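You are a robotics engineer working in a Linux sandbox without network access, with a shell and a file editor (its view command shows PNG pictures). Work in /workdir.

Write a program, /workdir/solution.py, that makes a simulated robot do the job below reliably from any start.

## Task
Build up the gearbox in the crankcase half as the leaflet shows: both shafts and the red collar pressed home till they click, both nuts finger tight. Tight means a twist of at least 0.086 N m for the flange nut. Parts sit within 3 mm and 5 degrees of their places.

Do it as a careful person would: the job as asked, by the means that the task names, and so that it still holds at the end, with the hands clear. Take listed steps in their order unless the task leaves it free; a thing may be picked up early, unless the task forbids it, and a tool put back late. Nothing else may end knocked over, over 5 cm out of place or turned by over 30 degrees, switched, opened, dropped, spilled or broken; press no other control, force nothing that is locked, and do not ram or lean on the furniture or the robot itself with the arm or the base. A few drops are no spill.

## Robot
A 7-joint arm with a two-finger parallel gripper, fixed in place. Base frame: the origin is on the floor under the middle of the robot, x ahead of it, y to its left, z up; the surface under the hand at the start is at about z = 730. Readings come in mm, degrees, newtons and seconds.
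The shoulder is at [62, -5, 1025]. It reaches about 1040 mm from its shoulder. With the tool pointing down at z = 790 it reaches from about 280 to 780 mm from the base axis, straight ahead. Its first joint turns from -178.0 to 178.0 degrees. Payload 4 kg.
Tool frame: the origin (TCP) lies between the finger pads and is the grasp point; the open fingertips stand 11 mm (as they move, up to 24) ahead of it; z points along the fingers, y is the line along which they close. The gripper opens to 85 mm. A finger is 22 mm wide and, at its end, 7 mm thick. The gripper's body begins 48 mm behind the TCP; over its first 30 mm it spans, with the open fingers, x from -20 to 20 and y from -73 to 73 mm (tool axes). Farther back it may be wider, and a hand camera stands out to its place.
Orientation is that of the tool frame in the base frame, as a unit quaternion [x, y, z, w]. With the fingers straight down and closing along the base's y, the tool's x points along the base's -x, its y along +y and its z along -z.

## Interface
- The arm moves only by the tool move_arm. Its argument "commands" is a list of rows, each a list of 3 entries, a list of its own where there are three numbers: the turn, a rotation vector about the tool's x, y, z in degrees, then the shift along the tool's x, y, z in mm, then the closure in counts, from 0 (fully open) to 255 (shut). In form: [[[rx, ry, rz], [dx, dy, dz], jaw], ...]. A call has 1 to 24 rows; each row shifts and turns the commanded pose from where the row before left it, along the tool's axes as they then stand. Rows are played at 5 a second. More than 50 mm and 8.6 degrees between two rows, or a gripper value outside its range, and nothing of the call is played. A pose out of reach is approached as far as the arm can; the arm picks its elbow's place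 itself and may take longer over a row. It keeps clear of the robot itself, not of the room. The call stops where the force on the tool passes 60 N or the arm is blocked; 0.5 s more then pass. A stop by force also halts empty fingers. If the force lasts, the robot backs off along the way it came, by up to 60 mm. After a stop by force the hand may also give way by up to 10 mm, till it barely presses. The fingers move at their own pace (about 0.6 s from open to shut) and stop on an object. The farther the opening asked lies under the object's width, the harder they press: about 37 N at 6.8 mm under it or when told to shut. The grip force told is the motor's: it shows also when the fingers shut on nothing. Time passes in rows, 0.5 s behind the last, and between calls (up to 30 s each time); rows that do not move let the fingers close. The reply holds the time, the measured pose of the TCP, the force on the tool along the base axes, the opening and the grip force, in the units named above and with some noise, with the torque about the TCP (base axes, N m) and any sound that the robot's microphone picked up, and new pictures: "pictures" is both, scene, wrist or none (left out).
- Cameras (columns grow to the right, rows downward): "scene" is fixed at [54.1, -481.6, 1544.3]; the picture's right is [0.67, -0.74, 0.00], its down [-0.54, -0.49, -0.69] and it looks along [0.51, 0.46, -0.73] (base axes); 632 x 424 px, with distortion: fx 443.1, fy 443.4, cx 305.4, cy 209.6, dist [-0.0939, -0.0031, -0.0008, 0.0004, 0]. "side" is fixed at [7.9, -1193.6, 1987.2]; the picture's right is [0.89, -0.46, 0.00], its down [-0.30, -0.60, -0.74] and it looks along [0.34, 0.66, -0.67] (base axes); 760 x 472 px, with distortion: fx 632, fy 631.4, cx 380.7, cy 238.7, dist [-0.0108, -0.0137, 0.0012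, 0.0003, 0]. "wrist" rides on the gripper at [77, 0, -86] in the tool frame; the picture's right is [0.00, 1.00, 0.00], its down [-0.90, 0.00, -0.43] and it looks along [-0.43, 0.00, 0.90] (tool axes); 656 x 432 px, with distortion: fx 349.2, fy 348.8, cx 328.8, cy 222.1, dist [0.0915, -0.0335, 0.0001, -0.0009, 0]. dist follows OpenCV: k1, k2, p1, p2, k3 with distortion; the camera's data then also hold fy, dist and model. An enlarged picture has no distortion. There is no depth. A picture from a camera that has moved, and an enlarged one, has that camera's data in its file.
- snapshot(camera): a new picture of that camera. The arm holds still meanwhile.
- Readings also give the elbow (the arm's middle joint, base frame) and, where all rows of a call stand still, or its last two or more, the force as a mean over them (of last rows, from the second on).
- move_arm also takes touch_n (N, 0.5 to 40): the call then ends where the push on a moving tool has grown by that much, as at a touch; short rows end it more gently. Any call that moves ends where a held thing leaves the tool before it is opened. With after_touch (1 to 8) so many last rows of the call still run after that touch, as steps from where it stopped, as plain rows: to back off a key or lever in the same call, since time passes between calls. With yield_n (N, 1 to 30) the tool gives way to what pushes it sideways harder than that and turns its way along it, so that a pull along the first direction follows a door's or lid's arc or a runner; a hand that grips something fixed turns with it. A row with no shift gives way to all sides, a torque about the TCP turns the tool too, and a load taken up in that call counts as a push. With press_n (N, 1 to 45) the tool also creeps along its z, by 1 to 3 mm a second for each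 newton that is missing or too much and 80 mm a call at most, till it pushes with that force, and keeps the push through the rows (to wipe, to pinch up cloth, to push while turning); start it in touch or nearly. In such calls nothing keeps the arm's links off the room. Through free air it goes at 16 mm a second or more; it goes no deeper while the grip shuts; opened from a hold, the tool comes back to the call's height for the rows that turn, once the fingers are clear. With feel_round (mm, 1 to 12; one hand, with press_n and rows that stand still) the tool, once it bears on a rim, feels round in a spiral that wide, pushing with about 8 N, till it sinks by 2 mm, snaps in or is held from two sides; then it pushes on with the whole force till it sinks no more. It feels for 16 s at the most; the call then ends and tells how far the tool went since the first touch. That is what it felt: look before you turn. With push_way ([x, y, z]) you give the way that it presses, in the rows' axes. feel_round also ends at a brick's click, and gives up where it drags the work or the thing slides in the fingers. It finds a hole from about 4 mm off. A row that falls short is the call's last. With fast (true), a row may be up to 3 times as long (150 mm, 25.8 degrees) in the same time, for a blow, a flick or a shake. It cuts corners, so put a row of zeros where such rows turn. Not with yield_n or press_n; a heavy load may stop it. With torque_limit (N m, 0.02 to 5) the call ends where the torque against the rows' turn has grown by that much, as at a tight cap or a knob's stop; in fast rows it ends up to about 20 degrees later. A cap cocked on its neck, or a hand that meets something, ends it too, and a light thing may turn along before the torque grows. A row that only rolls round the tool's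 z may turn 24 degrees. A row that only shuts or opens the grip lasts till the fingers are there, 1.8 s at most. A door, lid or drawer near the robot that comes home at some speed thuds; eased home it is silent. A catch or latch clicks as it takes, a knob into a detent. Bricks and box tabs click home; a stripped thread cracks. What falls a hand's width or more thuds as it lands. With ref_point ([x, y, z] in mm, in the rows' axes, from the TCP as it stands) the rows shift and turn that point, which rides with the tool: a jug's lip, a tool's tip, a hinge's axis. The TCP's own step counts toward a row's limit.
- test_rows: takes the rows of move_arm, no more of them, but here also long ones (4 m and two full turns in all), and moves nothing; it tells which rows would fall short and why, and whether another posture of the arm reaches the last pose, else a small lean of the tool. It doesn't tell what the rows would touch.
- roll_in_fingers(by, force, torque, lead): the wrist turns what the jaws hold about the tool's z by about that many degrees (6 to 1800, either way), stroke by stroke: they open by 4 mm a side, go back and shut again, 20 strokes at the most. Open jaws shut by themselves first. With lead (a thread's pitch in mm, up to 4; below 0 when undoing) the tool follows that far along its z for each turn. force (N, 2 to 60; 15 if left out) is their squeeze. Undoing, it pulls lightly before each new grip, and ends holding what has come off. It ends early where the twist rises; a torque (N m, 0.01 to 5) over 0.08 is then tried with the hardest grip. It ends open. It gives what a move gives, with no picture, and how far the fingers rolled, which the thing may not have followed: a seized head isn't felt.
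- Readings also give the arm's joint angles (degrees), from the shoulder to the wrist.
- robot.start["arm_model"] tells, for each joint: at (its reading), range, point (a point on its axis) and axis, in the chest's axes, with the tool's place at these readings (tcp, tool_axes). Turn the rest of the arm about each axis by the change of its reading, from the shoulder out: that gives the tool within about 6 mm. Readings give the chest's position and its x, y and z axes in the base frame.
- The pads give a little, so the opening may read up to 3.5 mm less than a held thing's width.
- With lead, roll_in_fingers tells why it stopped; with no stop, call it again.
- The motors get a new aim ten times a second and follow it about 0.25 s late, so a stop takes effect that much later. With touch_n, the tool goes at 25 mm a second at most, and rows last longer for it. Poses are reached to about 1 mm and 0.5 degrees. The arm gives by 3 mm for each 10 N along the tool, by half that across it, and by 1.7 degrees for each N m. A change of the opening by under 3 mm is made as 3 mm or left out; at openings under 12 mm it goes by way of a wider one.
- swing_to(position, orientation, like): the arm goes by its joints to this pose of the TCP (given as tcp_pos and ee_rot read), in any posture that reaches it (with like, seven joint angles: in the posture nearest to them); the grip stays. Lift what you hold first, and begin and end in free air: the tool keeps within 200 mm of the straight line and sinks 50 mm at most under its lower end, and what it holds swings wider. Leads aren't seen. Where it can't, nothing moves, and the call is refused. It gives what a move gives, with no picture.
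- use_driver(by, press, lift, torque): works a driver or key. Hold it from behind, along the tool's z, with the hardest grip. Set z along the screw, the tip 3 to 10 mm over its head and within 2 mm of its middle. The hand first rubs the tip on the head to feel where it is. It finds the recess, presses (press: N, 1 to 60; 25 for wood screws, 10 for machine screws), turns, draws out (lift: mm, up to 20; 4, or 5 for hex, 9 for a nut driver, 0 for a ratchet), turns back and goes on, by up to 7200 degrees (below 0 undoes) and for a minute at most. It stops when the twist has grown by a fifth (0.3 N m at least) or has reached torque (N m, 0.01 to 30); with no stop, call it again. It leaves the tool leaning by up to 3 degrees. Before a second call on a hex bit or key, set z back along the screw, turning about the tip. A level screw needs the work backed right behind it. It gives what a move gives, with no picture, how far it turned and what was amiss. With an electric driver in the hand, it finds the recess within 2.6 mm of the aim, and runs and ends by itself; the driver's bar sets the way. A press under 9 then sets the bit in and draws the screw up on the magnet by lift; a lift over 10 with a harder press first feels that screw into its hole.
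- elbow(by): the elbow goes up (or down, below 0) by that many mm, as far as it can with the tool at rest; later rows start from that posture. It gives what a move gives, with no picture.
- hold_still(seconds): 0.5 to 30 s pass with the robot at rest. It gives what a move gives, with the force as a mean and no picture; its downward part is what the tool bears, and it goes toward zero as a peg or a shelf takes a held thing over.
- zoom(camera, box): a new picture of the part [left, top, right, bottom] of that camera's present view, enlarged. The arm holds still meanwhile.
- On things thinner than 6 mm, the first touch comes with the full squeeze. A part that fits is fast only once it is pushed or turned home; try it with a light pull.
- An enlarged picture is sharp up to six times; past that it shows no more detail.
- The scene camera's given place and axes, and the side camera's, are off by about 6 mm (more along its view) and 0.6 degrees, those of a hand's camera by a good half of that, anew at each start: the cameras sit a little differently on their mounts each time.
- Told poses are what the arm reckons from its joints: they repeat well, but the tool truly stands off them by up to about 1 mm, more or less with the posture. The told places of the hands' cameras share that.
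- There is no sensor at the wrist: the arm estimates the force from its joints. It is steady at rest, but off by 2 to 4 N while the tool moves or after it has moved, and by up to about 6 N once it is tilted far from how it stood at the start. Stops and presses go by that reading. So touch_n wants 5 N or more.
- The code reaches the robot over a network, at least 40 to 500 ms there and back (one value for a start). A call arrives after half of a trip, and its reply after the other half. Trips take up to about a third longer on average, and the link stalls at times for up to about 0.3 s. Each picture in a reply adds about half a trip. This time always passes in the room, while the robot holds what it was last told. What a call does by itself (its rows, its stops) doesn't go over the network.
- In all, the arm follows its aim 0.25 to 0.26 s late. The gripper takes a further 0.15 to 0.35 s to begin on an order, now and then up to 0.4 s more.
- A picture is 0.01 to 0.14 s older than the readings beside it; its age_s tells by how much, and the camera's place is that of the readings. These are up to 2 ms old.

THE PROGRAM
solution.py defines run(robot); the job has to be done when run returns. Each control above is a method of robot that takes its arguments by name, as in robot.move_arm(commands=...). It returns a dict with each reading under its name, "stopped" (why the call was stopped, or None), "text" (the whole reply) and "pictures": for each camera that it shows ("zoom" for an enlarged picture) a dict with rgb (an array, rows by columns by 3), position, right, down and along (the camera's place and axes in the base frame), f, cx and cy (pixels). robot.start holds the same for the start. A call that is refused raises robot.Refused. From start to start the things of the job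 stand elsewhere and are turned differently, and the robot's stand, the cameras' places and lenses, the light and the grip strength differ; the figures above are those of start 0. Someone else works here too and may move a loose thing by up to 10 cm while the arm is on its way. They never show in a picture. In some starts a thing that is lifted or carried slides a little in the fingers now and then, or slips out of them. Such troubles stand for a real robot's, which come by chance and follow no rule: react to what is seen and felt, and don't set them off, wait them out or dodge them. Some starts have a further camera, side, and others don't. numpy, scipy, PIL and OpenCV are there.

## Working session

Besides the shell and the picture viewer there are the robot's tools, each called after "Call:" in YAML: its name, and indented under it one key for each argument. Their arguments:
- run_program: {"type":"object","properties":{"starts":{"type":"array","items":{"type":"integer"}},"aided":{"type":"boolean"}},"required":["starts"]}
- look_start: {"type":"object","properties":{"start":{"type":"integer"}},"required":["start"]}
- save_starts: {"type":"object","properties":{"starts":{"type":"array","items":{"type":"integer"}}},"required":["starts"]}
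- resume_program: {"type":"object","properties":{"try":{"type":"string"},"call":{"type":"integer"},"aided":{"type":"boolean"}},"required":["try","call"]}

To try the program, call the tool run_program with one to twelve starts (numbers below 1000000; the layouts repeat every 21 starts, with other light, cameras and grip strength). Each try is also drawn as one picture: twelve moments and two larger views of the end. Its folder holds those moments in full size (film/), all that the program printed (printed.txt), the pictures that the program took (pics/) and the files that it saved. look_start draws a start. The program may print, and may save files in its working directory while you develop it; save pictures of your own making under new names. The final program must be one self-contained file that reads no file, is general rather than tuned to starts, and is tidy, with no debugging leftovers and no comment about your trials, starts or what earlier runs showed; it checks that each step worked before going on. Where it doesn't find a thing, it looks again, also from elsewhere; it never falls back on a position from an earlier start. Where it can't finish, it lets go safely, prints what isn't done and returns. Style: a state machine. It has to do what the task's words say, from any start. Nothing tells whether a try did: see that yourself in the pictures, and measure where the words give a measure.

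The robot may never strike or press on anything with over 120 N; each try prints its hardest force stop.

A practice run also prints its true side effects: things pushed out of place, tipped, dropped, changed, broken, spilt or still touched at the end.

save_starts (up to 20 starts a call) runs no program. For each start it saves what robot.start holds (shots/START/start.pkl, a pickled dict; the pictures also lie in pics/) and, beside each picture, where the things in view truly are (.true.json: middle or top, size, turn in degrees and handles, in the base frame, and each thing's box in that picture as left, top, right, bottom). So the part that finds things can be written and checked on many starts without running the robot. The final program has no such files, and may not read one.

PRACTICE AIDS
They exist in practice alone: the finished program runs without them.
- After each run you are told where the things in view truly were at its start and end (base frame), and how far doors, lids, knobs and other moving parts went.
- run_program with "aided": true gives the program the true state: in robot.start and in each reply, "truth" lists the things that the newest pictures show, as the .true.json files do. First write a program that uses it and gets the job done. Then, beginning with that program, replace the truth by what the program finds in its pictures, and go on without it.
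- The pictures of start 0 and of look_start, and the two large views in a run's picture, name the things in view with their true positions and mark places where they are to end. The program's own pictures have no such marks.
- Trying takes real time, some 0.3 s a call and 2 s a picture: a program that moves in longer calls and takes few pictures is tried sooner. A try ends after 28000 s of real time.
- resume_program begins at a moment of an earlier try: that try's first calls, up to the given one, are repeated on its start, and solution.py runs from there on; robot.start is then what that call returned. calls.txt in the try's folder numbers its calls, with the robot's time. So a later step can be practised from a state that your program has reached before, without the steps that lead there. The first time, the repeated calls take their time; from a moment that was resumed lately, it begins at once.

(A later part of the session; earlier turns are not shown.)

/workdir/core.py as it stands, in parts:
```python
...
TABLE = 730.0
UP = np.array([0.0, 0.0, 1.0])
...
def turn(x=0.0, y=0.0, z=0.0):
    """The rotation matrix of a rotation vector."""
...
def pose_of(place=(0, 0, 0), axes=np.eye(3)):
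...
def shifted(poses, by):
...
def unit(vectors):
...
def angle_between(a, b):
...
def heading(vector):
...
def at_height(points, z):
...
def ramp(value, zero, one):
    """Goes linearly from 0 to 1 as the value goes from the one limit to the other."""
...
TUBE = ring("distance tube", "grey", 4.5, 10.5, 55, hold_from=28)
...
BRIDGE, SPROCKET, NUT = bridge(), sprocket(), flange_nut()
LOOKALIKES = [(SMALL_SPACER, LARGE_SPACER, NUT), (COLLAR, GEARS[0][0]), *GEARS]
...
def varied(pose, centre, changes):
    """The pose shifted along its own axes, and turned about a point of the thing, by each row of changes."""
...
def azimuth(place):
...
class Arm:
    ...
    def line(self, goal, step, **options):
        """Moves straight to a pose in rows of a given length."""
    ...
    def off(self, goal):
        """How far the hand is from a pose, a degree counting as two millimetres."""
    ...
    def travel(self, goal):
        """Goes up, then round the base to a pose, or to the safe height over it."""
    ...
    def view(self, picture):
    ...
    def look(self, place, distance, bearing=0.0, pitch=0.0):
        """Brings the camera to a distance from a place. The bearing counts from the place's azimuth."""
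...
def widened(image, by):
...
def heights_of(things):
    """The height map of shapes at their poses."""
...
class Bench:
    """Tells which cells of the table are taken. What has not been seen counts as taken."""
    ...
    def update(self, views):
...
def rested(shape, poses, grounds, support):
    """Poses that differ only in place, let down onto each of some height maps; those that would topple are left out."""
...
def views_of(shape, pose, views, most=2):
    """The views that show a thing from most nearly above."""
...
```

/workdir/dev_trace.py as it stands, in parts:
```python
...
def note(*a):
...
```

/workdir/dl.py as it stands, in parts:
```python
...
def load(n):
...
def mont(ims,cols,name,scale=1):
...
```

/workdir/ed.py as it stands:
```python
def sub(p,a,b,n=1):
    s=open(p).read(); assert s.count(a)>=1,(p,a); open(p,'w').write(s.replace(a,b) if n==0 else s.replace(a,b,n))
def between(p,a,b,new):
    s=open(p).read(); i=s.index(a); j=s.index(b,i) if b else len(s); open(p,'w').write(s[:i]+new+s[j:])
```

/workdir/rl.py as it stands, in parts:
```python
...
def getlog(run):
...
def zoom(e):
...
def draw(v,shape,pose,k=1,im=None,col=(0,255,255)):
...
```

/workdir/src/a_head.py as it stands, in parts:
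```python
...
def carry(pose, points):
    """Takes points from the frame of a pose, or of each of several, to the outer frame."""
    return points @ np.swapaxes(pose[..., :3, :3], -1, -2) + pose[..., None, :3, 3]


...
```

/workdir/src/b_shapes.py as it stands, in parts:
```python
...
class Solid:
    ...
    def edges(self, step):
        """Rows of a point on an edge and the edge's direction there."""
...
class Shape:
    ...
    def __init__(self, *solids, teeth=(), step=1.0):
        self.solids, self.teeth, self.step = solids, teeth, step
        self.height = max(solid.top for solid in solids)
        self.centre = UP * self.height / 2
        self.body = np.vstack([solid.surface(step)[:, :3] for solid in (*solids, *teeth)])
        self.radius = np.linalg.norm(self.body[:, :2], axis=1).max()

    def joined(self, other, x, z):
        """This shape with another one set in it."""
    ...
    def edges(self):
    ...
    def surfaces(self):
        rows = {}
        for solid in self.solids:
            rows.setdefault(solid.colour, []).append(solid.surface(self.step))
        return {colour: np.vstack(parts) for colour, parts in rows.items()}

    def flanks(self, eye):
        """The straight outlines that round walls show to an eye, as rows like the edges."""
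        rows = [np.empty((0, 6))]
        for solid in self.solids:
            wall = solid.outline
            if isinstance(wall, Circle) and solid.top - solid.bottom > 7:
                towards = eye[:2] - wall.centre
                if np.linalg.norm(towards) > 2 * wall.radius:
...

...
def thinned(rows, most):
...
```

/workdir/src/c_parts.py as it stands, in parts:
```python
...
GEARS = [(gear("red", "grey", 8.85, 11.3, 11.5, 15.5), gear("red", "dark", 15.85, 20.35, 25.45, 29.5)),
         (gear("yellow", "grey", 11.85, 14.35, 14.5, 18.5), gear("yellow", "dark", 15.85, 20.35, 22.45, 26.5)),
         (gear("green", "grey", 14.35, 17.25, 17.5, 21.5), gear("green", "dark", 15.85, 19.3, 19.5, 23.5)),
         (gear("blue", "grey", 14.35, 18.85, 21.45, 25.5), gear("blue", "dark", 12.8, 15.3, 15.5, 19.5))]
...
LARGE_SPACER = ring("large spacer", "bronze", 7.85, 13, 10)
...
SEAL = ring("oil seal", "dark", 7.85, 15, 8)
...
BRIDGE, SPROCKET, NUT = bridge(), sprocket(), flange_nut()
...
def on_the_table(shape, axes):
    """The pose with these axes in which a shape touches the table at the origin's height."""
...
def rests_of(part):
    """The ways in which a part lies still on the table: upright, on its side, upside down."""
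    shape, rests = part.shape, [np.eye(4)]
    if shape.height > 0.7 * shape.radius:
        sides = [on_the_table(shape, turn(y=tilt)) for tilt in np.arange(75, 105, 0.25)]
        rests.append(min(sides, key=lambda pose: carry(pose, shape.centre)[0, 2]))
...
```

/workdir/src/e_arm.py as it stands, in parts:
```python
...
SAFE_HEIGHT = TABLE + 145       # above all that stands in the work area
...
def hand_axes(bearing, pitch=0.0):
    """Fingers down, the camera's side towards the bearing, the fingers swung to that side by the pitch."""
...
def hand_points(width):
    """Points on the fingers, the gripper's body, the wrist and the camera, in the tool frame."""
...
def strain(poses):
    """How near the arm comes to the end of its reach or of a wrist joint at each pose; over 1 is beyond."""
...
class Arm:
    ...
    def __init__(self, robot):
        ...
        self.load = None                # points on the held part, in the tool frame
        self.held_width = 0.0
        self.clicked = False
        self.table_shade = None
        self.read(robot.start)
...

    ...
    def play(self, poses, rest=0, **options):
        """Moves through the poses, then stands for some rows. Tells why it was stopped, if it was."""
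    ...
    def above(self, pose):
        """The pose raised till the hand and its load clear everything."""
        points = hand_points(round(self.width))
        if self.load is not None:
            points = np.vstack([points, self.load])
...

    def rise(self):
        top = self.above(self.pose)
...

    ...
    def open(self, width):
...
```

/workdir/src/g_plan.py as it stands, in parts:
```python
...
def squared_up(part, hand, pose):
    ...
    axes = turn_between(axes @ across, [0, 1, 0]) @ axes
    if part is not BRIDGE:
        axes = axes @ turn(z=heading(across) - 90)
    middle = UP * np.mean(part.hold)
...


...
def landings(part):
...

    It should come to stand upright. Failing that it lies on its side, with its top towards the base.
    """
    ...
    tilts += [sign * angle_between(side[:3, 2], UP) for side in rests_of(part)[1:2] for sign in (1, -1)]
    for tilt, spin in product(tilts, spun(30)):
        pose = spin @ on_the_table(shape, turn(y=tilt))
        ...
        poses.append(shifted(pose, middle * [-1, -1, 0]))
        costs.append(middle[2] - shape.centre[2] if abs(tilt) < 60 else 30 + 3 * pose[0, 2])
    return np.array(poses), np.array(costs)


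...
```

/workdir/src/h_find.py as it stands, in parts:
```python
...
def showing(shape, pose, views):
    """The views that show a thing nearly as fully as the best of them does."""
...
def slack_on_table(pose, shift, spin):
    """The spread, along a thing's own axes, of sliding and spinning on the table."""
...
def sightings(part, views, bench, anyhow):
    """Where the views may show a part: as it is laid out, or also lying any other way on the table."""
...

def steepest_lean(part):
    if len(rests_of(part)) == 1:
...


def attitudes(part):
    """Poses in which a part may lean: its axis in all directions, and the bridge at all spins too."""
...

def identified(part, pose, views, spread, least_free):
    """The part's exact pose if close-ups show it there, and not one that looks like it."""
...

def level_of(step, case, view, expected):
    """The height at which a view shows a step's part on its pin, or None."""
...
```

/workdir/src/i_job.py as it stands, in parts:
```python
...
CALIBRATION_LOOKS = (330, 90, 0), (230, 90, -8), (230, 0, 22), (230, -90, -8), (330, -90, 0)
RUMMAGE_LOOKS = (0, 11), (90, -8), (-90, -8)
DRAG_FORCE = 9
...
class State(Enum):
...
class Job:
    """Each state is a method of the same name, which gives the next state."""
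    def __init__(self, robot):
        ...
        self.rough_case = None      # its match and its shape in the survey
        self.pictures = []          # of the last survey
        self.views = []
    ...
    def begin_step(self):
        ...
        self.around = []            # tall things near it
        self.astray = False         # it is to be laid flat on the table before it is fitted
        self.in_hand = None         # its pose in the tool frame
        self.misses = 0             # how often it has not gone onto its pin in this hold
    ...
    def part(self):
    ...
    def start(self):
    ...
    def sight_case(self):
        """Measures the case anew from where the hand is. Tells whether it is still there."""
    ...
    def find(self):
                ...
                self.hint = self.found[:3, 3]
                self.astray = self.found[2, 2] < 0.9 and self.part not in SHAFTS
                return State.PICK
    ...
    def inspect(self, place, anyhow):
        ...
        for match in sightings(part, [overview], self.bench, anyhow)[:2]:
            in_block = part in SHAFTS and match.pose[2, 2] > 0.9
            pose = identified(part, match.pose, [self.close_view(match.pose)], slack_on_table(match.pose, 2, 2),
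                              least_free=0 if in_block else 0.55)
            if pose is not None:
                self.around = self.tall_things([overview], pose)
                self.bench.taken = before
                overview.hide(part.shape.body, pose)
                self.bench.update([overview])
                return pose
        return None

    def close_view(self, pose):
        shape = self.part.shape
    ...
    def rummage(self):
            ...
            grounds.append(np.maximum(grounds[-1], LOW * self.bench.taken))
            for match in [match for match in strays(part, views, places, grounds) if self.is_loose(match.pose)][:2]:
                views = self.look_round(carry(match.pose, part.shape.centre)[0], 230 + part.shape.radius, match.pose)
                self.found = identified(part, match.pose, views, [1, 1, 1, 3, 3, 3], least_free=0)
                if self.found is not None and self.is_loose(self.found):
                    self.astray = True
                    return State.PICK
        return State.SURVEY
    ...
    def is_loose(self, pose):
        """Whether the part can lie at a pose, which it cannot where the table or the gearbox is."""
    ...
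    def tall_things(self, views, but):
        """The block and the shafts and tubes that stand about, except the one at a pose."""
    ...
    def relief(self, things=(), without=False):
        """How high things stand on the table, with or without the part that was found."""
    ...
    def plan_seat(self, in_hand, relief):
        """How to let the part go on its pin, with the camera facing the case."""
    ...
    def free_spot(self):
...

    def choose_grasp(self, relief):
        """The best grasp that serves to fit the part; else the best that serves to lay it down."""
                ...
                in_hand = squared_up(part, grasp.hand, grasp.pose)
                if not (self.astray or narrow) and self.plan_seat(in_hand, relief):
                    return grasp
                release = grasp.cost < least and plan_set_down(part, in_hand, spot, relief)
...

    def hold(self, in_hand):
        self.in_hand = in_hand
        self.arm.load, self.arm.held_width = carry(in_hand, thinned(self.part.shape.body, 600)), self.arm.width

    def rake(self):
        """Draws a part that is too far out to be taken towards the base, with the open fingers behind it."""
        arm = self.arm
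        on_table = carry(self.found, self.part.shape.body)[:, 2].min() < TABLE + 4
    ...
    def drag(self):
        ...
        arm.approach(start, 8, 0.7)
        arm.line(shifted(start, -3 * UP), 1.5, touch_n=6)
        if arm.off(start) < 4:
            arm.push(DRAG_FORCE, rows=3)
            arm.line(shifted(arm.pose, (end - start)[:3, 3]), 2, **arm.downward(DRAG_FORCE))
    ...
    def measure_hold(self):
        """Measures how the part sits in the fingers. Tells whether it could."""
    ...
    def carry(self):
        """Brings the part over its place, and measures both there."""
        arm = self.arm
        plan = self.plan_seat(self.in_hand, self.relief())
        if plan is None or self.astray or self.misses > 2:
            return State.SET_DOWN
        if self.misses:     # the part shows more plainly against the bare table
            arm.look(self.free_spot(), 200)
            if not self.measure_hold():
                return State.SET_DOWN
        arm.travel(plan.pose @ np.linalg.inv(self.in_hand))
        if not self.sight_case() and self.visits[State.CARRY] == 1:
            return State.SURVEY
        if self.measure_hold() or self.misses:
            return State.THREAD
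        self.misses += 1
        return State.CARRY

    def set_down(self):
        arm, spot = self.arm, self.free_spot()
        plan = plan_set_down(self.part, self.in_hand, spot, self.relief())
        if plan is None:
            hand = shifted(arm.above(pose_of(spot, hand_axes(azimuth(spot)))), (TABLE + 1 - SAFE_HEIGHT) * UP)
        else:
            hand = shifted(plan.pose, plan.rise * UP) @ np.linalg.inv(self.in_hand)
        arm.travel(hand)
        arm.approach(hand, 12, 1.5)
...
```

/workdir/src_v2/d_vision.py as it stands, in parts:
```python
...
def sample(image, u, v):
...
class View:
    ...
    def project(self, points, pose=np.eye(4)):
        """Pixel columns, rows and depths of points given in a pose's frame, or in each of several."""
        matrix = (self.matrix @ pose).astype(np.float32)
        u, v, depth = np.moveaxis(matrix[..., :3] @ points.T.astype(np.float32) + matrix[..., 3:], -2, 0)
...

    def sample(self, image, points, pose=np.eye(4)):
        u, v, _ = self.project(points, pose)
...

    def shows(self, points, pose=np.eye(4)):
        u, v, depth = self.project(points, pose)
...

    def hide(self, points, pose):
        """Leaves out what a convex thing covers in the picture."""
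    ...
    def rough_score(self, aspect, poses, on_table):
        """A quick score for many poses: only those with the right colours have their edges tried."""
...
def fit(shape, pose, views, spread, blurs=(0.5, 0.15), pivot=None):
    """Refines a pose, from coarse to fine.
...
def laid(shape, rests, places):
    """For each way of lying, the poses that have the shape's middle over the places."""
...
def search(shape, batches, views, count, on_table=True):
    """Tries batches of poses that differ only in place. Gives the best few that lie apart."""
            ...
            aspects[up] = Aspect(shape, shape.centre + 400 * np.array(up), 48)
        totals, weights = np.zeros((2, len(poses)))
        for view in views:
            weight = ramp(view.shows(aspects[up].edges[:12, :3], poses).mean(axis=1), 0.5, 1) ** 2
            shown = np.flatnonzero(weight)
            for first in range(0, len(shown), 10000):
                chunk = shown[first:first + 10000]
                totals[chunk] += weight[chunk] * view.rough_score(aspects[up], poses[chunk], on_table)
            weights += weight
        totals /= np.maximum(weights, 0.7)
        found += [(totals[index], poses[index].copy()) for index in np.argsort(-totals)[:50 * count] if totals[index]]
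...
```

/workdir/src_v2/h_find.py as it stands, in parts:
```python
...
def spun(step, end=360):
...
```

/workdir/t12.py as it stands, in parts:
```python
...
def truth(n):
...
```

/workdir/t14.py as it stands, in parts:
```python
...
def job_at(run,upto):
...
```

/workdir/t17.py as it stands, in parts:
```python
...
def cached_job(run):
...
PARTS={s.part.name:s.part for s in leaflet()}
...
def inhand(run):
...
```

```bash
cd /workdir && python3 - <<'E'
from ed import *
V='src/d_vision.py'
between(V,"        matrix = (self.matrix @ pose).astype(np.float32)","    def sample(self, image","""        matrix = np.tensordot(self.matrix, pose, (1, -2)).astype(np.float32)
        u, v, depth = np.tensordot(matrix, at_height(points, 1).astype(np.float32), (-1, 1))
        scale = 1 / np.maximum(depth, 1)
        return u * scale, v * scale, depth

""")
sub(V,"""            weight = ramp(view.shows(aspects[up].edges[:12, :3], poses).mean(axis=1), 0.5, 1) ** 2
            shown = np.flatnonzero(weight)
            for first in range(0, len(shown), 10000):
                chunk = shown[first:first + 10000]
                totals[chunk] += weight[chunk] * view.rough_score(aspects[up], poses[chunk], on_table)
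            weights += weight
""","""            shown = np.flatnonzero(view.frames(middles))
            for chunk in np.array_split(shown, len(shown) // 4000 + 1) if len(shown) else ():
                weight = ramp(view.shows(aspects[up].edges[:12, :3], poses[chunk]).mean(axis=1), 0.5, 1) ** 2
                totals[chunk] += weight * view.rough_score(aspects[up], poses[chunk], on_table)
                weights[chunk] += weight
""")
sub(V,"        totals, weights = np.zeros((2, len(poses)))\n","        middles, (totals, weights) = carry(poses, shape.centre)[:, 0], np.zeros((2, len(poses)))\n")
between(V,"    def shows(self, points","    def hide(self","""    def frames(self, points, pose=np.eye(4)):
        u, v, _ = self.project(points, pose)
        return (u > 1) & (v > 1) & (u < self.rgb.shape[1] - 2) & (v < self.rgb.shape[0] - 2)

    def shows(self, points, pose=np.eye(4)):
        u, v, depth = self.project(points, pose)
        inside = (u > 1) & (v > 1) & (u < self.rgb.shape[1] - 2) & (v < self.rgb.shape[0] - 2)
        inside[inside] = depth[inside] < self.range[v[inside].astype(int), u[inside].astype(int)]
        return inside

""")
# things on edge
S='src/b_shapes.py'
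sub(S,"""            rows.setdefault(solid.colour, []).append(solid.surface(self.step))
""","""            rows.setdefault(solid.colour, []).append(solid.surface(self.step))
        for solid in self.teeth:
            surface = solid.surface(self.step)
            rows[solid.colour].append(surface[surface[:, 5] == 0])
""")
sub(S,'''        """The straight outlines that round walls show to an eye, as rows like the edges."""
        rows = [np.empty((0, 6))]
''','''        """The outlines that round walls, and teeth seen from the side, show to an eye, as rows like the edges."""
        rows = [np.empty((0, 6))]
        if abs(unit(eye - self.centre)[2]) < 0.3:
            rows += [solid.edges(self.step) for solid in self.teeth]
''')
C='src/c_parts.py'
sub(C,"    if shape.height > 0.7 * shape.radius:\n","    if part is not BRIDGE:\n")
sub(C,"np.arange(75, 105, 0.25)]","np.arange(85, 105, 0.25)]")
H='src/h_find.py'
between(H,"def steepest_lean(part):","def identified(",'''def attitudes(part, steepest):
    """Poses in which a part may lean: its axis in all directions, and the bridge at all spins too."""
    step = 20 if part is BRIDGE else 12
    return [on_the_table(part.shape, turn(z=bearing) @ turn(y=tilt) @ spin[:3, :3])
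            for tilt in np.linspace(0, steepest, round(steepest / step) + 1)
            for bearing in np.linspace(0, 360, int(360 / step * np.sin(np.radians(tilt))) + 1, endpoint=False)
            for spin in spun(12 if part is BRIDGE else 360)]


def strays(part, views, places, grounds, on_edge):
    """Where the views may show a part that lies on one of some height maps, the lowest first; the likeliest first.

    Flat parts on edge look much like the case's rim, and are only looked for when asked.
    """
    shape, support = part.shape, widened(grounds[-1], 2)
    flat = shape.height < 0.8 * shape.radius and not on_edge
    steepest = 40 if part is BRIDGE else 60 if flat else 90 if part.reversible else 180
    batches = (rested(shape, poses, grounds, support) for poses in laid(shape, attitudes(part, steepest), places))
    matches = [fit(shape, pose, seen, [2, 2, 2.5, 6, 6, 6], (1.3, 0.6))
               for pose in search(shape, batches, views, 10, on_table=False) if (seen := showing(shape, pose, views))]
    matches = [match for match in matches if not flat or angle_between(match.pose[:3, 2], UP) < 65]
    return sorted(matches, key=lambda match: -match.edges * match.colours)


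''')
J='src/i_job.py'
sub(J,"""            for match in [match for match in strays(part, views, places, grounds) if self.is_loose(match.pose)][:2]:
""","""            matches = strays(part, views, places, grounds, on_edge=self.visits[State.RUMMAGE] % 2 == 0)
            for match in [match for match in matches if match.edges > 0.65 and self.is_loose(match.pose)][:2]:
""")
sub(J,"RUMMAGE_LOOKS = (0, 11), (90, -8), (-90, -8)","RUMMAGE_LOOKS = (0, 26), (90, -8), (-90, -8)")
between(J,"            in_block = part in SHAFTS","        return None\n\n    def close_view","""            in_block = part in SHAFTS and match.pose[2, 2] > 0.9
            pose = identified(part, match.pose, [self.close_view(match.pose)], slack_on_table(match.pose, 2, 2),
                              least_free=0 if in_block else 0.55)
            if pose is not None:
                self.bench.taken = before
                overview.hide(part.shape.body, pose)
                self.bench.update([overview])
                self.around = self.tall_things([overview], pose)
                return pose
""")
sub('src/g_plan.py',"costs.append(middle[2] - shape.centre[2] if abs(tilt) < 60 else 30 + 3 * pose[0, 2])","costs.append(middle[2] - shape.centre[2] if abs(tilt) < 60 else 30 + abs(abs(heading(pose[:3, 2])) - 125) / 5)")
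sub('src/g_plan.py',"with its top towards the base.","with its top aslant towards the base.")
sub('src/g_plan.py',"product(tilts, spun(30))","product(tilts, spun(20))")
E
python3 mk.py; python3 t37.py 017_start7 017_start19 017_start13 2>&1 | grep -v "^end"; cat > t40.py <<'E'
from t17 import *
a,case=cached_job('018_start3'); L=getlog('018_start3')['log']
v=a.view(zoom(L[694])); B=Bench(); B.update([v]); t=time.time()
for m in sightings(SEAL,[v],B,True): print(m.pose[:3,3],m.pose[:3,2],m.edges,m.colours,m.free)
for p in (GEARS[0][0],GEARS[1][1],GEARS[2][0],SPROCKET): print(p.name,[(m.pose[:3,3].round(),round(m.edges,2),round(m.colours,2),round(m.free,2)) for m in sightings(p,[v],B,True)[:2]])
print([angle_between(rests_of(p)[1][:3,2],UP).round(1) for p in PARTS.values() if p is not BRIDGE],time.time()-t)
E
python3 t40.py
```

```text
bash: 27922 Killed                     python3 t40.py
```

```bash
cd /workdir && python3 - <<'E'
from ed import *
sub('src/a_head.py',"    return points @ np.swapaxes(","    return np.atleast_2d(points) @ np.swapaxes(")
E
python3 mk.py; ulimit -v 3000000; python3 t37.py 017_start7 017_start19 017_start13 2>&1 | grep -v "^end"; python3 t40.py
```

```text
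017_start7 case True  17s 278
017_start19 case True red bright  2.5 *2.1 1.1; green brigh 2.5 *2.5; large space 3.3 2.1 1.9;  17s 329
017_start13 case True  16s 329
end 30 move_arm
[ 527.07 -203.17  745.  ] [ 0.25 -0.97  0.  ] 1.2578818798065186 0.9842543077837196 1.0
[ 528.97 -204.69  730.  ] [0. 0. 1.] 0.7692735195159912 0.42043969102792633 1.0
[ 424.2  -380.18  745.  ] [0.02 1.   0.  ] 0.5970941185951233 1.0 0.49926470588235294
[ 458.56 -111.02  745.  ] [-0.7  -0.71  0.  ] 0.5956514477729797 0.685858585858586 0.7806372549019608
[ 490.83 -109.64  745.  ] [ 0.93 -0.37  0.  ] 0.5791746973991394 0.5923945335710041 0.7490196078431373
[ 429.47 -388.63  730.  ] [0. 0. 1.] 0.5264610052108765 0.9935828877005348 0.2754901960784314
[ 470.23 -104.55  730.  ] [0. 0. 1.] 0.5622451305389404 0.7843731431966725 0.4340686274509804
[461.76 -94.96 730.  ] [0. 0. 1.] 0.6326720118522644 0.659298871063577 0.4747549019607843
red ringed bright gear [(array([ 447., -382.,  746.]), np.float64(1.06), np.float64(0.88), np.float64(0.38))]
yellow ringed dark gear [(array([473., -90., 730.]), np.float64(1.39), np.float64(0.88), np.float64(1.0)), (array([ 457., -390.,  756.]), np.float64(1.09), np.float64(0.94), np.float64(0.5))]
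green ringed bright gear [(array([ 575., -251.,  730.]), np.float64(1.28), np.float64(0.96), np.float64(0.62)), (array([ 557., -253.,  752.]), np.float64(0.62), np.float64(0.59), np.float64(0.69))]
front sprocket [(array([473., -91., 730.]), np.float64(0.86), np.float64(0.4), np.float64(1.0)), (array([458., -90., 760.]), np.float64(0.65), np.float64(0.31), np.float64(0.95))]
[np.float64(92.2), np.float64(93.2), np.float64(90.0), np.float64(104.7), np.float64(90.0), np.float64(90.0), np.float64(90.0), np.float64(90.0), np.float64(90.0), np.float64(90.0), np.float64(90.0), np.float64(90.0), np.float64(90.0), np.float64(90.0), np.float64(97.0), np.float64(104.7), np.float64(90.0)] 2.757535457611084
```

```bash
cd /workdir && sed -i 's/np.arange(85, 105, 0.25)/np.arange(85, 99, 0.25)/' src/c_parts.py && python3 mk.py && cat > t41.py <<'E'
from t17 import *
from t12 import truth
j,r=job_at('017_start19',30)
print([(u['name'],u['centre']) for u in truth(19) if 'spacer' in u['name']])
ims=[]
for m in sightings(LARGE_SPACER,j.views,j.bench,False):
    print(m.pose[:3,3],m.edges,m.colours,m.free); v=views_of(LARGE_SPACER.shape,m.pose,j.views)[0]; ims.append(draw(v,LARGE_SPACER.shape,m.pose))
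mont(ims,2,'a',0.8)
E
python3 t41.py
```

```text
end 30 move_arm
[('small bronze spacer', [582.0, -224.0, 735.0]), ('large bronze spacer', [613.0, 471.0, 735.0])]
[605.95 469.87 730.  ] 1.3386839628219604 0.9948900772430184 1.0
[ 581.07 -227.69  730.  ] 0.7493536472320557 0.337551990493167 1.0
[594.83 383.75 730.  ] 0.5415550470352173 0.386096256684492 1.0
[651.16 523.37 730.  ] 0.6618577837944031 0.6737373737373737 0.5625
```

```bash
cd /workdir && python3 sm.py 018_start3 68 150 -f -a | cut -c1-900; cat > t42.py <<'E'
from t17 import *
ims=[]
for run in sys.argv[1:2]:
  for i,part,v,hand,w,p0,p1,e,c in inhand(run):
    if int(sys.argv[2])<=i<=int(sys.argv[3]) and (not ims or i!=last):
        last=i; im=draw(v,part.shape,p0); ims.append(draw(v,part.shape,p1,im=im,col=(255,0,255)))
        print(i,(np.linalg.inv(hand)@p0)[:3,[2,3]].T.ravel(),(np.linalg.inv(hand)@p1)[:3,[2,3]].T.ravel(),round(e,2),round(c,2))
mont(ims,3,'a',0.75)
E
python3 t42.py 018_start3 68 200
```

```text
 level=None
dark shaft t121: FIND@68 (dark shaft 0.98 0.91 1.0 d0.2) PICK@71 CARRY@78 (case 1.31 1.00 0.4 d0.9) (dark shaft 0.57 0.77 0.0 d2.4) (dark shaft 0.87 0.56 0.0 d13.0) (dark shaft 0.69 0.57 0.0 d1.2) CARRY@82 (dark shaft 0.50 1.00 0.1 d1.0) (dark shaft 0.71 1.00 0.0 d5.1) (dark shaft 0.59 1.00 0.0 d0.3) SET_DOWN@84 FIND@88 (dark shaft 1.14 1.00 1.0 d3.1) PICK@93 CARRY@98 (case 1.17 0.82 0.4 d0.3) (dark shaft 0.47 0.73 0.0 d0.4) (dark shaft 0.69 0.80 0.0 d14.6) (dark shaft 0.66 0.82 0.0 d3.8) CARRY@102 (dark shaft 0.44 0.89 0.2 d0.8) (dark shaft 0.66 1.00 0.1 d5.5) (dark shaft 0.54 1.00 0.1 d0.2) SET_DOWN@104 FIND@108 (dark shaft 1.15 1.00 1.0 d3.4) PICK@113 CARRY@118 (case 1.31 1.00 0.4 d0.2) (dark shaft 0.59 0.76 0.0 d0.3) (dark shaft 1.04 1.00 0.0 d19.0) (dark shaft 1.30 1.00 0.0 d5.3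) THREAD@122 CHECK@130 (case 1.18 0.99 0.4 d0.4) (case 1.13 0.86 0.3 d0.4) level=2.0 PRESS@135 <snap> CHEC
bright shaft t326: FIND@150

82 [  0.73   0.    -0.68 -71.17   0.    92.07] [  0.73  -0.    -0.68 -72.18  -0.49  89.97] 0.57 0.77
84 [  0.73   0.    -0.68 -71.17  -0.    92.07] [  0.73   0.    -0.69 -72.05  -0.11  92.62] 0.5 1.0
102 [  0.73   0.    -0.68 -72.06  -0.    92.43] [  0.73   0.    -0.68 -71.95   0.39  92.23] 0.47 0.73
104 [  0.73  -0.    -0.68 -72.06   0.    92.43] [  0.73  -0.    -0.68 -71.93  -0.82  92.52] 0.44 0.89
122 [  0.73   0.    -0.68 -71.75   0.    91.74] [  0.73   0.    -0.69 -71.91  -0.03  91.49] 0.59 0.76
200 [  0.88   0.    -0.48 -58.61   0.    56.27] [  0.88  -0.    -0.48 -59.19   0.72  55.75] 0.84 0.95
```

View /workdir/my/a.png

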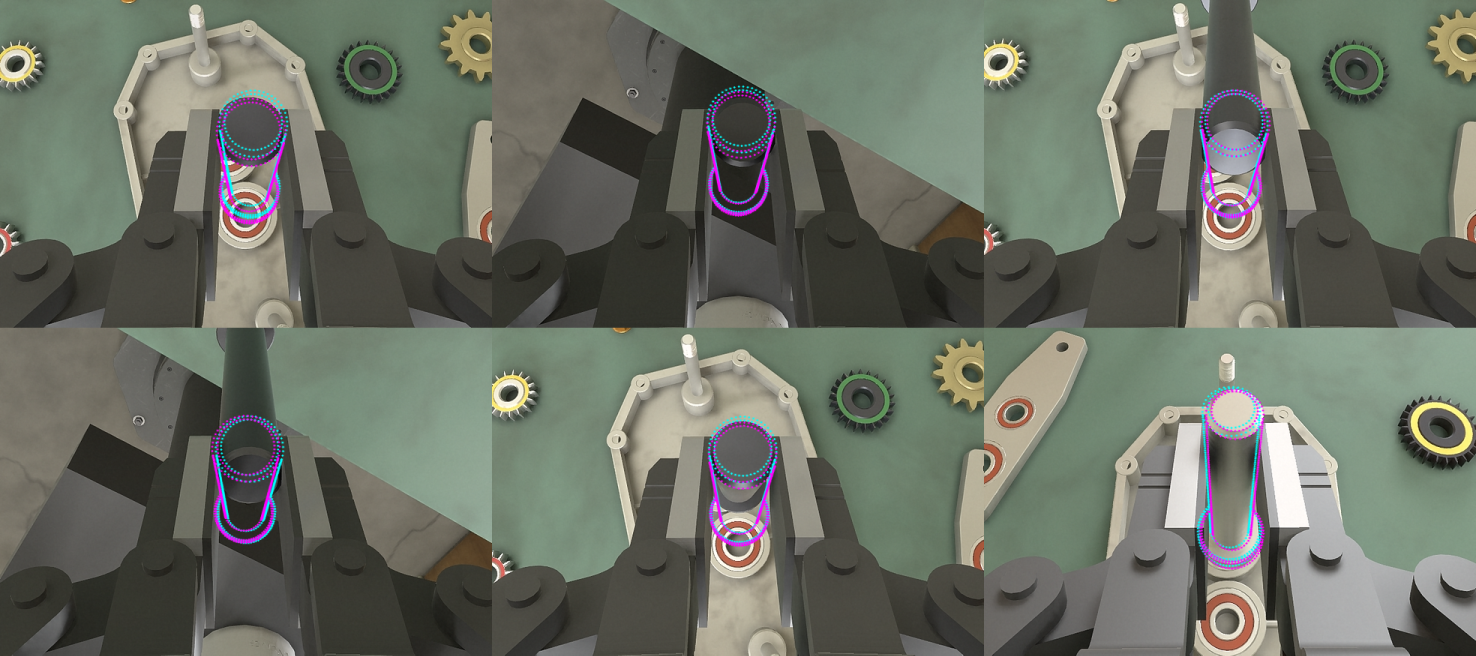

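```bash
cd /workdir && python3 - <<'E'
from ed import *
H='src/h_find.py'
between(H,"def identified(","def level_of(",'''def identified(part, pose, views, spread):
    """The match of a part at a pose if close-ups show it there, and not one that looks like it."""
    def closely(shape, pose):
        return fit(shape, pose, views, [*spread[:5], 20 if shape is NUT.shape else spread[5]], (1, 0.4, 0.15))

    match = closely(part.shape, pose)
    if part is BRIDGE:
        match = max(match, closely(part.shape, match.pose @ spun(180)[1]), key=lambda match: match.score)
    rivals = [rival for group in LOOKALIKES if part in group for rival in group if rival is not part]
    if match.edges < 0.8 or match.colours < 0.5:
        return None
    return match if all(closely(rival.shape, pose).score < match.score for rival in rivals) else None


def in_the_fingers(part, pose, view):
    """A held part where a close-up shows it: near the pose expected, unless it has plainly slid or swung."""
    shape, spin, pivot = part.shape, 20 if part is NUT else 1, UP * np.mean(part.hold)

    def slid_from(pose):
        rough = fit(shape, pose, [view], [3.5, 1, 3.5, 0, 4, spin], (1.3, 0.6), pivot)
        return fit(shape, rough.pose, [view], [1.5, 0.3, 1.5, 0, 2, spin / 4], (0.4, 0.15), pivot)

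    kept = fit(shape, pose, [view], [1.2, 0.7, 1.2, 0, 0.6, spin], (0.7, 0.3, 0.15), pivot)
    others = [slid_from(pose)]
    if shape.height > 3 * shape.radius and max(kept.edges, others[0].edges) < 0.95:
        others += map(slid_from, varied(pose, pivot, np.outer(np.linspace(-60, 60, 16), [0, 0, 0, 0, 1, 0])))
    other = max(others, key=lambda match: match.edges * match.colours)
    return other if other.edges > kept.edges + 0.06 else kept


''')
J='src/i_job.py'
between(J,"            in_block = part in SHAFTS and","                self.bench.taken = before","""            in_block = part in SHAFTS and match.pose[2, 2] > 0.9
            match = identified(part, match.pose, [self.close_view(match.pose)], slack_on_table(match.pose, 2, 2))
            if match and (in_block or match.free > 0.55 and match.edges + match.free > 1.75 * anyhow):
                pose = match.pose
""")
sub(J,"""                self.found = identified(part, match.pose, views, [1, 1, 1, 3, 3, 3], least_free=0)
                if self.found is not None and self.is_loose(self.found):
                    self.astray = True
""","""                match = identified(part, match.pose, views, [1, 1, 1, 3, 3, 3])
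                if match and self.is_loose(match.pose):
                    self.found, self.astray = match.pose, True
""")
sub(J,"""        arm.line(shifted(start, -3 * UP), 1.5, touch_n=6)
        if arm.off(start) < 4:
""","""        if arm.line(shifted(start, -6 * UP), 1.5, touch_n=6):
""")
between(J,"        if self.misses:     # the part shows","    def set_down(self):","""        if self.misses:     # the part shows more plainly against the bare table
            spot = self.free_spot()
            arm.look(spot + 150 * turn(z=azimuth(spot))[:, 0], 200)
            if not self.measure_hold():
                return State.SET_DOWN
        expected = self.in_hand
        arm.travel(plan.pose @ np.linalg.inv(expected))
        if not self.sight_case() and self.visits[State.CARRY] == 1:
            return State.SURVEY
        if not self.measure_hold() and not self.misses:
            self.misses += 1
            return State.CARRY
        return State.CARRY if angle_between(expected[:3, 2], self.in_hand[:3, 2]) > 6 else State.THREAD

""")
E
python3 mk.py; cat > t43.py <<'E'
from t17 import *
ims=[]; last=None
for run in sys.argv[1:2]:
  for i,part,v,hand,w,p0,p1,e,c in inhand(run):
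    if int(sys.argv[2])<=i<=int(sys.argv[3]) and i!=last:
        last=i; t=time.time(); m=in_the_fingers(part,p0,v); ims.append(draw(v,part.shape,m.pose))
        print(i,(np.linalg.inv(hand)@m.pose)[:3,[2,3]].T.ravel(),round(m.edges,2),round(m.colours,2),round(time.time()-t))
mont([im[:,130:530] for im in ims],6,'a',0.6)
E
python3 t43.py 018_start3 68 200
```

```text
82 [  0.52   0.    -0.85 -48.67  -0.65 109.37] 1.15 1.0 1
84 [  0.57   0.    -0.82 -54.87   0.19 105.21] 1.25 1.0 0
102 [ -0.03  -0.    -1.     7.76  -0.13 127.56] 1.34 0.75 1
104 [  0.01   0.    -1.     2.84  -0.04 126.45] 1.33 1.0 1
122 [  0.64  -0.    -0.77 -61.82  -0.14 101.36] 1.28 1.0 0
200 [  0.88   0.    -0.48 -59.17   0.61  55.73] 0.81 0.95 1
```

View /workdir/my/a.png

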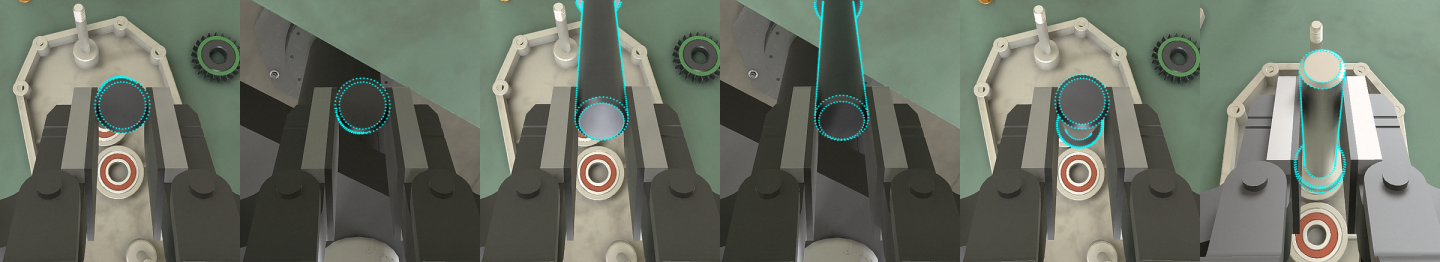

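```bash
cd /workdir && python3 - <<'E'
from ed import *
sub('src/b_shapes.py',"        self.radius = np.linalg.norm(self.body[:, :2], axis=1).max()\n","        self.radius = np.linalg.norm(self.body[:, :2], axis=1).max()\n        self.slender, self.flat = self.height > 3 * self.radius, self.height < 0.78 * self.radius\n")
H='src/h_find.py'
sub(H,"shape.height > 3 * shape.radius and","shape.slender and")
sub(H,"flat = shape.height < 0.8 * shape.radius and not on_edge","flat = shape.flat and not on_edge")
A='src/e_arm.py'
sub(A,"        self.held_width = 0.0\n","        self.held_width = 0.0\n        self.hang = 0.0                 # how far under the TCP the load may swing\n")
between(A,"        points = hand_points(round(self.width))\n","    def rise(self):","""        lowest = carry(pose, hand_points(round(self.width)))[:, 2].min()
        if self.load is not None:
            lowest = min(lowest, carry(pose, self.load)[:, 2].min(), pose[2, 3] - self.hang)
        return shifted(pose, UP * max(SAFE_HEIGHT - lowest, 0))

""")
J='src/i_job.py'
between(J,"    def hold(self, in_hand):","    def rake(self):","""    def hold(self, in_hand):
        arm, shape = self.arm, self.part.shape
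        self.in_hand = in_hand
        arm.load, arm.held_width = carry(in_hand, thinned(shape.body, 600)), arm.width
        arm.hang = np.linalg.norm(arm.load, axis=1).max() * shape.slender

""")
sub(J,"self.astray = self.found[2, 2] < 0.9 and self.part not in SHAFTS","self.astray = self.found[2, 2] < 0.9")
sub(J,"        self.astray = False         # it is to be laid flat on the table before it is fitted\n","        self.astray = False         # it does not stand as it was laid out, so that any hold on it is makeshift\n")
sub(J,"                if not (self.astray or narrow) and self.plan_seat(in_hand, relief):\n","                if self.may_be_fitted() and not narrow and self.plan_seat(in_hand, relief):\n")
sub(J,"    def choose_grasp(self, relief):",'''    def may_be_fitted(self):
        """A part that is astray is first stood on the table, except a shaft, which would not stand."""
        return not self.astray or self.part in SHAFTS

    def choose_grasp(self, relief):''')
between(J,"        plan = self.plan_seat(self.in_hand, self.relief())\n        if plan is None or self.astray","        expected = self.in_hand","""        if self.misses or self.astray:      # the part shows more plainly against the bare table
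            spot = self.free_spot()
            arm.look(spot + 150 * turn(z=azimuth(spot))[:, 0], 200)
            if not self.measure_hold():
                return State.SET_DOWN
        plan = self.plan_seat(self.in_hand, self.relief())
        if plan is None or self.misses > 2 or not self.may_be_fitted():
            return State.SET_DOWN
        self.astray = False
""")
between(J,"        if plan is None:\n            hand = shifted(arm.above(","        else:\n            hand = shifted(plan.pose","""        if plan is None:
            hand = pose_of(spot, hand_axes(azimuth(spot)))
            hand[2, 3] += TABLE + 1 - carry(hand, np.vstack([arm.load, hand_points(round(arm.width))]))[:, 2].min()
""")
E
cat > dev_drop.py <<'E'
_carry, _thread, _finish, _start = Job.carry, Job.thread, Job.finish, Job.start
def start_with_mode(self):
    self.dice = np.random.default_rng(int(abs(self.robot.start['pictures']['wrist']['f']) * 1000) + DROP_SEED)
    self.mode = DROP_MODE(self)
    note('MODE', self.mode)
    if self.mode == 'table':
        S = self.steps
        self.steps = [S[i] for i in TABLE_STEPS(self.dice)]
    return _start(self)
def skip(self):
    self.steps.pop(0); self.begin_step()
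    return State.FIND if self.steps else State.FINISH
def put_away(self):
    spot = self.free_spot(); self.set_down()
    self.bench.taken |= heights_of([(self.part.shape, pose_of(spot))]) > 0
def carry_with_drops(self):
    arm = self.arm
    if self.visits[State.CARRY] == 1 and (self.mode == 'table' or self.dice.random() < DROP_RATE(self.part)):
        plan = self.plan_seat(self.in_hand, self.relief())
        if plan is not None:
            if self.mode == 'table':
                spot = self.bench.free_spot(60, arm.pose[:3, 3])
                if self.part.shape.slender:
                    arm.travel(pose_of(spot, hand_axes(azimuth(spot) + self.dice.uniform(-60, 60), self.dice.uniform(10, 45))))
                    arm.line(shifted(arm.pose, -UP * self.dice.uniform(90, 130)), 30)
                else:
                    side = rests_of(self.part)[1]
                    targets = np.array([pose_of(spot + 1.5 * UP, turn(z=a)) @ on_the_table(self.part.shape, turn(y=s * 88)) for a in range(0, 360, 20) for s in (1, -1)])
                    hands = targets @ np.linalg.inv(self.in_hand)
                    hand = hands[np.argmin(strain(hands))]
                    hand = pose_of(spot, hand_axes(azimuth(spot) + self.dice.uniform(-40, 40), 62))
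                    hand[2, 3] += TABLE + self.dice.uniform(25, 50) - carry(hand, np.vstack([arm.load, hand_points(round(arm.width))]))[:, 2].min()
                    arm.travel(hand); arm.line(hand, 20, touch_n=9)
            else:
                x, y = self.dice.uniform(-85, 85), self.dice.choice([-1, 1]) * self.dice.uniform(25, 50)
                arm.travel(shifted(plan.pose, self.case[:3, :3] @ [x - self.step.x, y, 0]) @ np.linalg.inv(self.in_hand))
            note('DROP', self.part.name)
            arm.open(self.part.width + 15)
            arm.play([], rest=8)
            raise Slipped
    return _carry(self)
def thread_or_skip(self):
    if self.mode == 'table' and self.part not in (*SHAFTS, TUBE):
        note('READY', float(angle_between(self.in_hand[:3, 2], -UP)))
        put_away(self)
        return skip(self)
    return _thread(self)
def finish_or_skip(self):
    if self.mode == 'table' and self.steps:
        note('GAVE_UP')
        if self.arm.load is not None: put_away(self)
        return skip(self)
    return _finish(self)
_rummage = Job.rummage
def rummage_twice(self):
    if self.visits[State.RUMMAGE] > MOST_RUMMAGES: return State.FINISH
    return _rummage(self)
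Job.carry, Job.thread, Job.finish, Job.start, Job.rummage = carry_with_drops, thread_or_skip, finish_or_skip, start_with_mode, rummage_twice
MOST_VISITS = 8
MOST_RUMMAGES = 4
DROP_SEED = 3
def TABLE_STEPS(dice): return [0, 1, 10]
def DROP_MODE(job): return 'table' if abs(job.arm.pose[0, 3] - START_X) < 0.3 else 'case'
def DROP_RATE(part): return 0.0 if part in SHAFTS else 0.45
E
for s in 16 3 4 7 8 13; do python3 -c "
import pickle; print($s, pickle.load(open('runs/017_start$s/log.pkl','rb'))['log'][0][2]['tcp_pos'])"; done
```

```text
16 [431.1, 154.0, 1027.4]
3 [433.4, -326.8, 1062.1]
4 [373.2, -222.5, 1129.0]
7 [458.4, 259.1, 985.7]
8 [476.7, 67.7, 1050.2]
13 [396.6, 169.0, 1031.5]
```

```bash
cd /workdir && ls && wc -l src/*.py && cat dev_drop.py && cat mk.py
```

```text
core.py
dev_drop.py
dev_log.py
dev_pack.py
dev_trace.py
dl.py
ed.py
lib0.py
lib1.py
lib2.py
meas.py
meas2.py
meas3.py
mk.py
mont.py
my
own.py
pics
rect.py
replay.py
rl.py
runs
shots
sm.py
solution.py
src
src_v0
src_v1
src_v2
start0
t1.py
t10.py
t11.py
t12.py
t13.py
t14.py
t15.py
t16.py
t17.py
t18.py
t19.py
t2.py
t20.py
t21.py
t22.py
t23.py
t24.py
t25.py
t26.py
t27.py
t28.py
t29.py
t3.py
t30.py
t31.py
t32.py
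t33.py
t34.py
t35.py
t36.py
t37.py
t38.py
t39.py
t4.py
t40.py
t41.py
t42.py
t43.py
t5.py
t6.py
t7.py
t8.py
t9.py
tl.py
tomo.py
x_hand.py
x_survey.py
   83 src/a_head.py
  194 src/b_shapes.py
  141 src/c_parts.py
  230 src/d_vision.py
  289 src/e_arm.py
  121 src/f_bench.py
  223 src/g_plan.py
  138 src/h_find.py
  581 src/i_job.py
 2000 total
_carry, _thread, _finish, _start = Job.carry, Job.thread, Job.finish, Job.start
def start_with_mode(self):
    self.dice = np.random.default_rng(int(abs(self.robot.start['pictures']['wrist']['f']) * 1000) + DROP_SEED)
    self.mode = DROP_MODE(self)
    note('MODE', self.mode)
    if self.mode == 'table':
        S = self.steps
        self.steps = [S[i] for i in TABLE_STEPS(self.dice)]
    return _start(self)
def skip(self):
    self.steps.pop(0); self.begin_step()
    return State.FIND if self.steps else State.FINISH
def put_away(self):
    spot = self.free_spot(); self.set_down()
    self.bench.taken |= heights_of([(self.part.shape, pose_of(spot))]) > 0
def carry_with_drops(self):
    arm = self.arm
    if self.visits[State.CARRY] == 1 and (self.mode == 'table' or self.dice.random() < DROP_RATE(self.part)):
        plan = self.plan_seat(self.in_hand, self.relief())
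        if plan is not None:
            if self.mode == 'table':
                spot = self.bench.free_spot(60, arm.pose[:3, 3])
                if self.part.shape.slender:
                    arm.travel(pose_of(spot, hand_axes(azimuth(spot) + self.dice.uniform(-60, 60), self.dice.uniform(10, 45))))
                    arm.line(shifted(arm.pose, -UP * self.dice.uniform(90, 130)), 30)
                else:
                    side = rests_of(self.part)[1]
                    targets = np.array([pose_of(spot + 1.5 * UP, turn(z=a)) @ on_the_table(self.part.shape, turn(y=s * 88)) for a in range(0, 360, 20) for s in (1, -1)])
                    hands = targets @ np.linalg.inv(self.in_hand)
                    hand = hands[np.argmin(strain(hands))]
                    hand = pose_of(spot, hand_axes(azimuth(spot) + self.dice.uniform(-40, 40), 62))
                    hand[2, 3] += TABLE + self.dice.uniform(25, 50) - carry(hand, np.vstack([arm.load, hand_points(round(arm.width))]))[:, 2].min()
                    arm.travel(hand); arm.line(hand, 20, touch_n=9)
            else:
                x, y = self.dice.uniform(-85, 85), self.dice.choice([-1, 1]) * self.dice.uniform(25, 50)
                arm.travel(shifted(plan.pose, self.case[:3, :3] @ [x - self.step.x, y, 0]) @ np.linalg.inv(self.in_hand))
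            note('DROP', self.part.name)
            arm.open(self.part.width + 15)
            arm.play([], rest=8)
            raise Slipped
    return _carry(self)
def thread_or_skip(self):
    if self.mode == 'table' and self.part not in (*SHAFTS, TUBE):
        note('READY', float(angle_between(self.in_hand[:3, 2], -UP)))
        put_away(self)
        return skip(self)
    return _thread(self)
def finish_or_skip(self):
    if self.mode == 'table' and self.steps:
        note('GAVE_UP')
        if self.arm.load is not None: put_away(self)
        return skip(self)
    return _finish(self)
_rummage = Job.rummage
def rummage_twice(self):
    if self.visits[State.RUMMAGE] > MOST_RUMMAGES: return State.FINISH
    return _rummage(self)
Job.carry, Job.thread, Job.finish, Job.start, Job.rummage = carry_with_drops, thread_or_skip, finish_or_skip, start_with_mode, rummage_twice
MOST_VISITS = 8
MOST_RUMMAGES = 4
DROP_SEED = 3
def TABLE_STEPS(dice): return [0, 1, 10]
def DROP_MODE(job): return 'table' if abs(job.arm.pose[0, 3] - START_X) < 0.3 else 'case'
def DROP_RATE(part): return 0.0 if part in SHAFTS else 0.45
import glob,sys
def text(): return ''.join(open(f).read() for f in sorted(glob.glob('/workdir/src/[a-y]_*.py')))
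if __name__=='__main__':
    t=text(); open('/workdir/core.py','w').write(t)
    if len(sys.argv)>1:
        open('/workdir/solution.py','w').write(t+''.join('\n\n'+open(f).read() for f in sys.argv[1:] if f!='-'))
```

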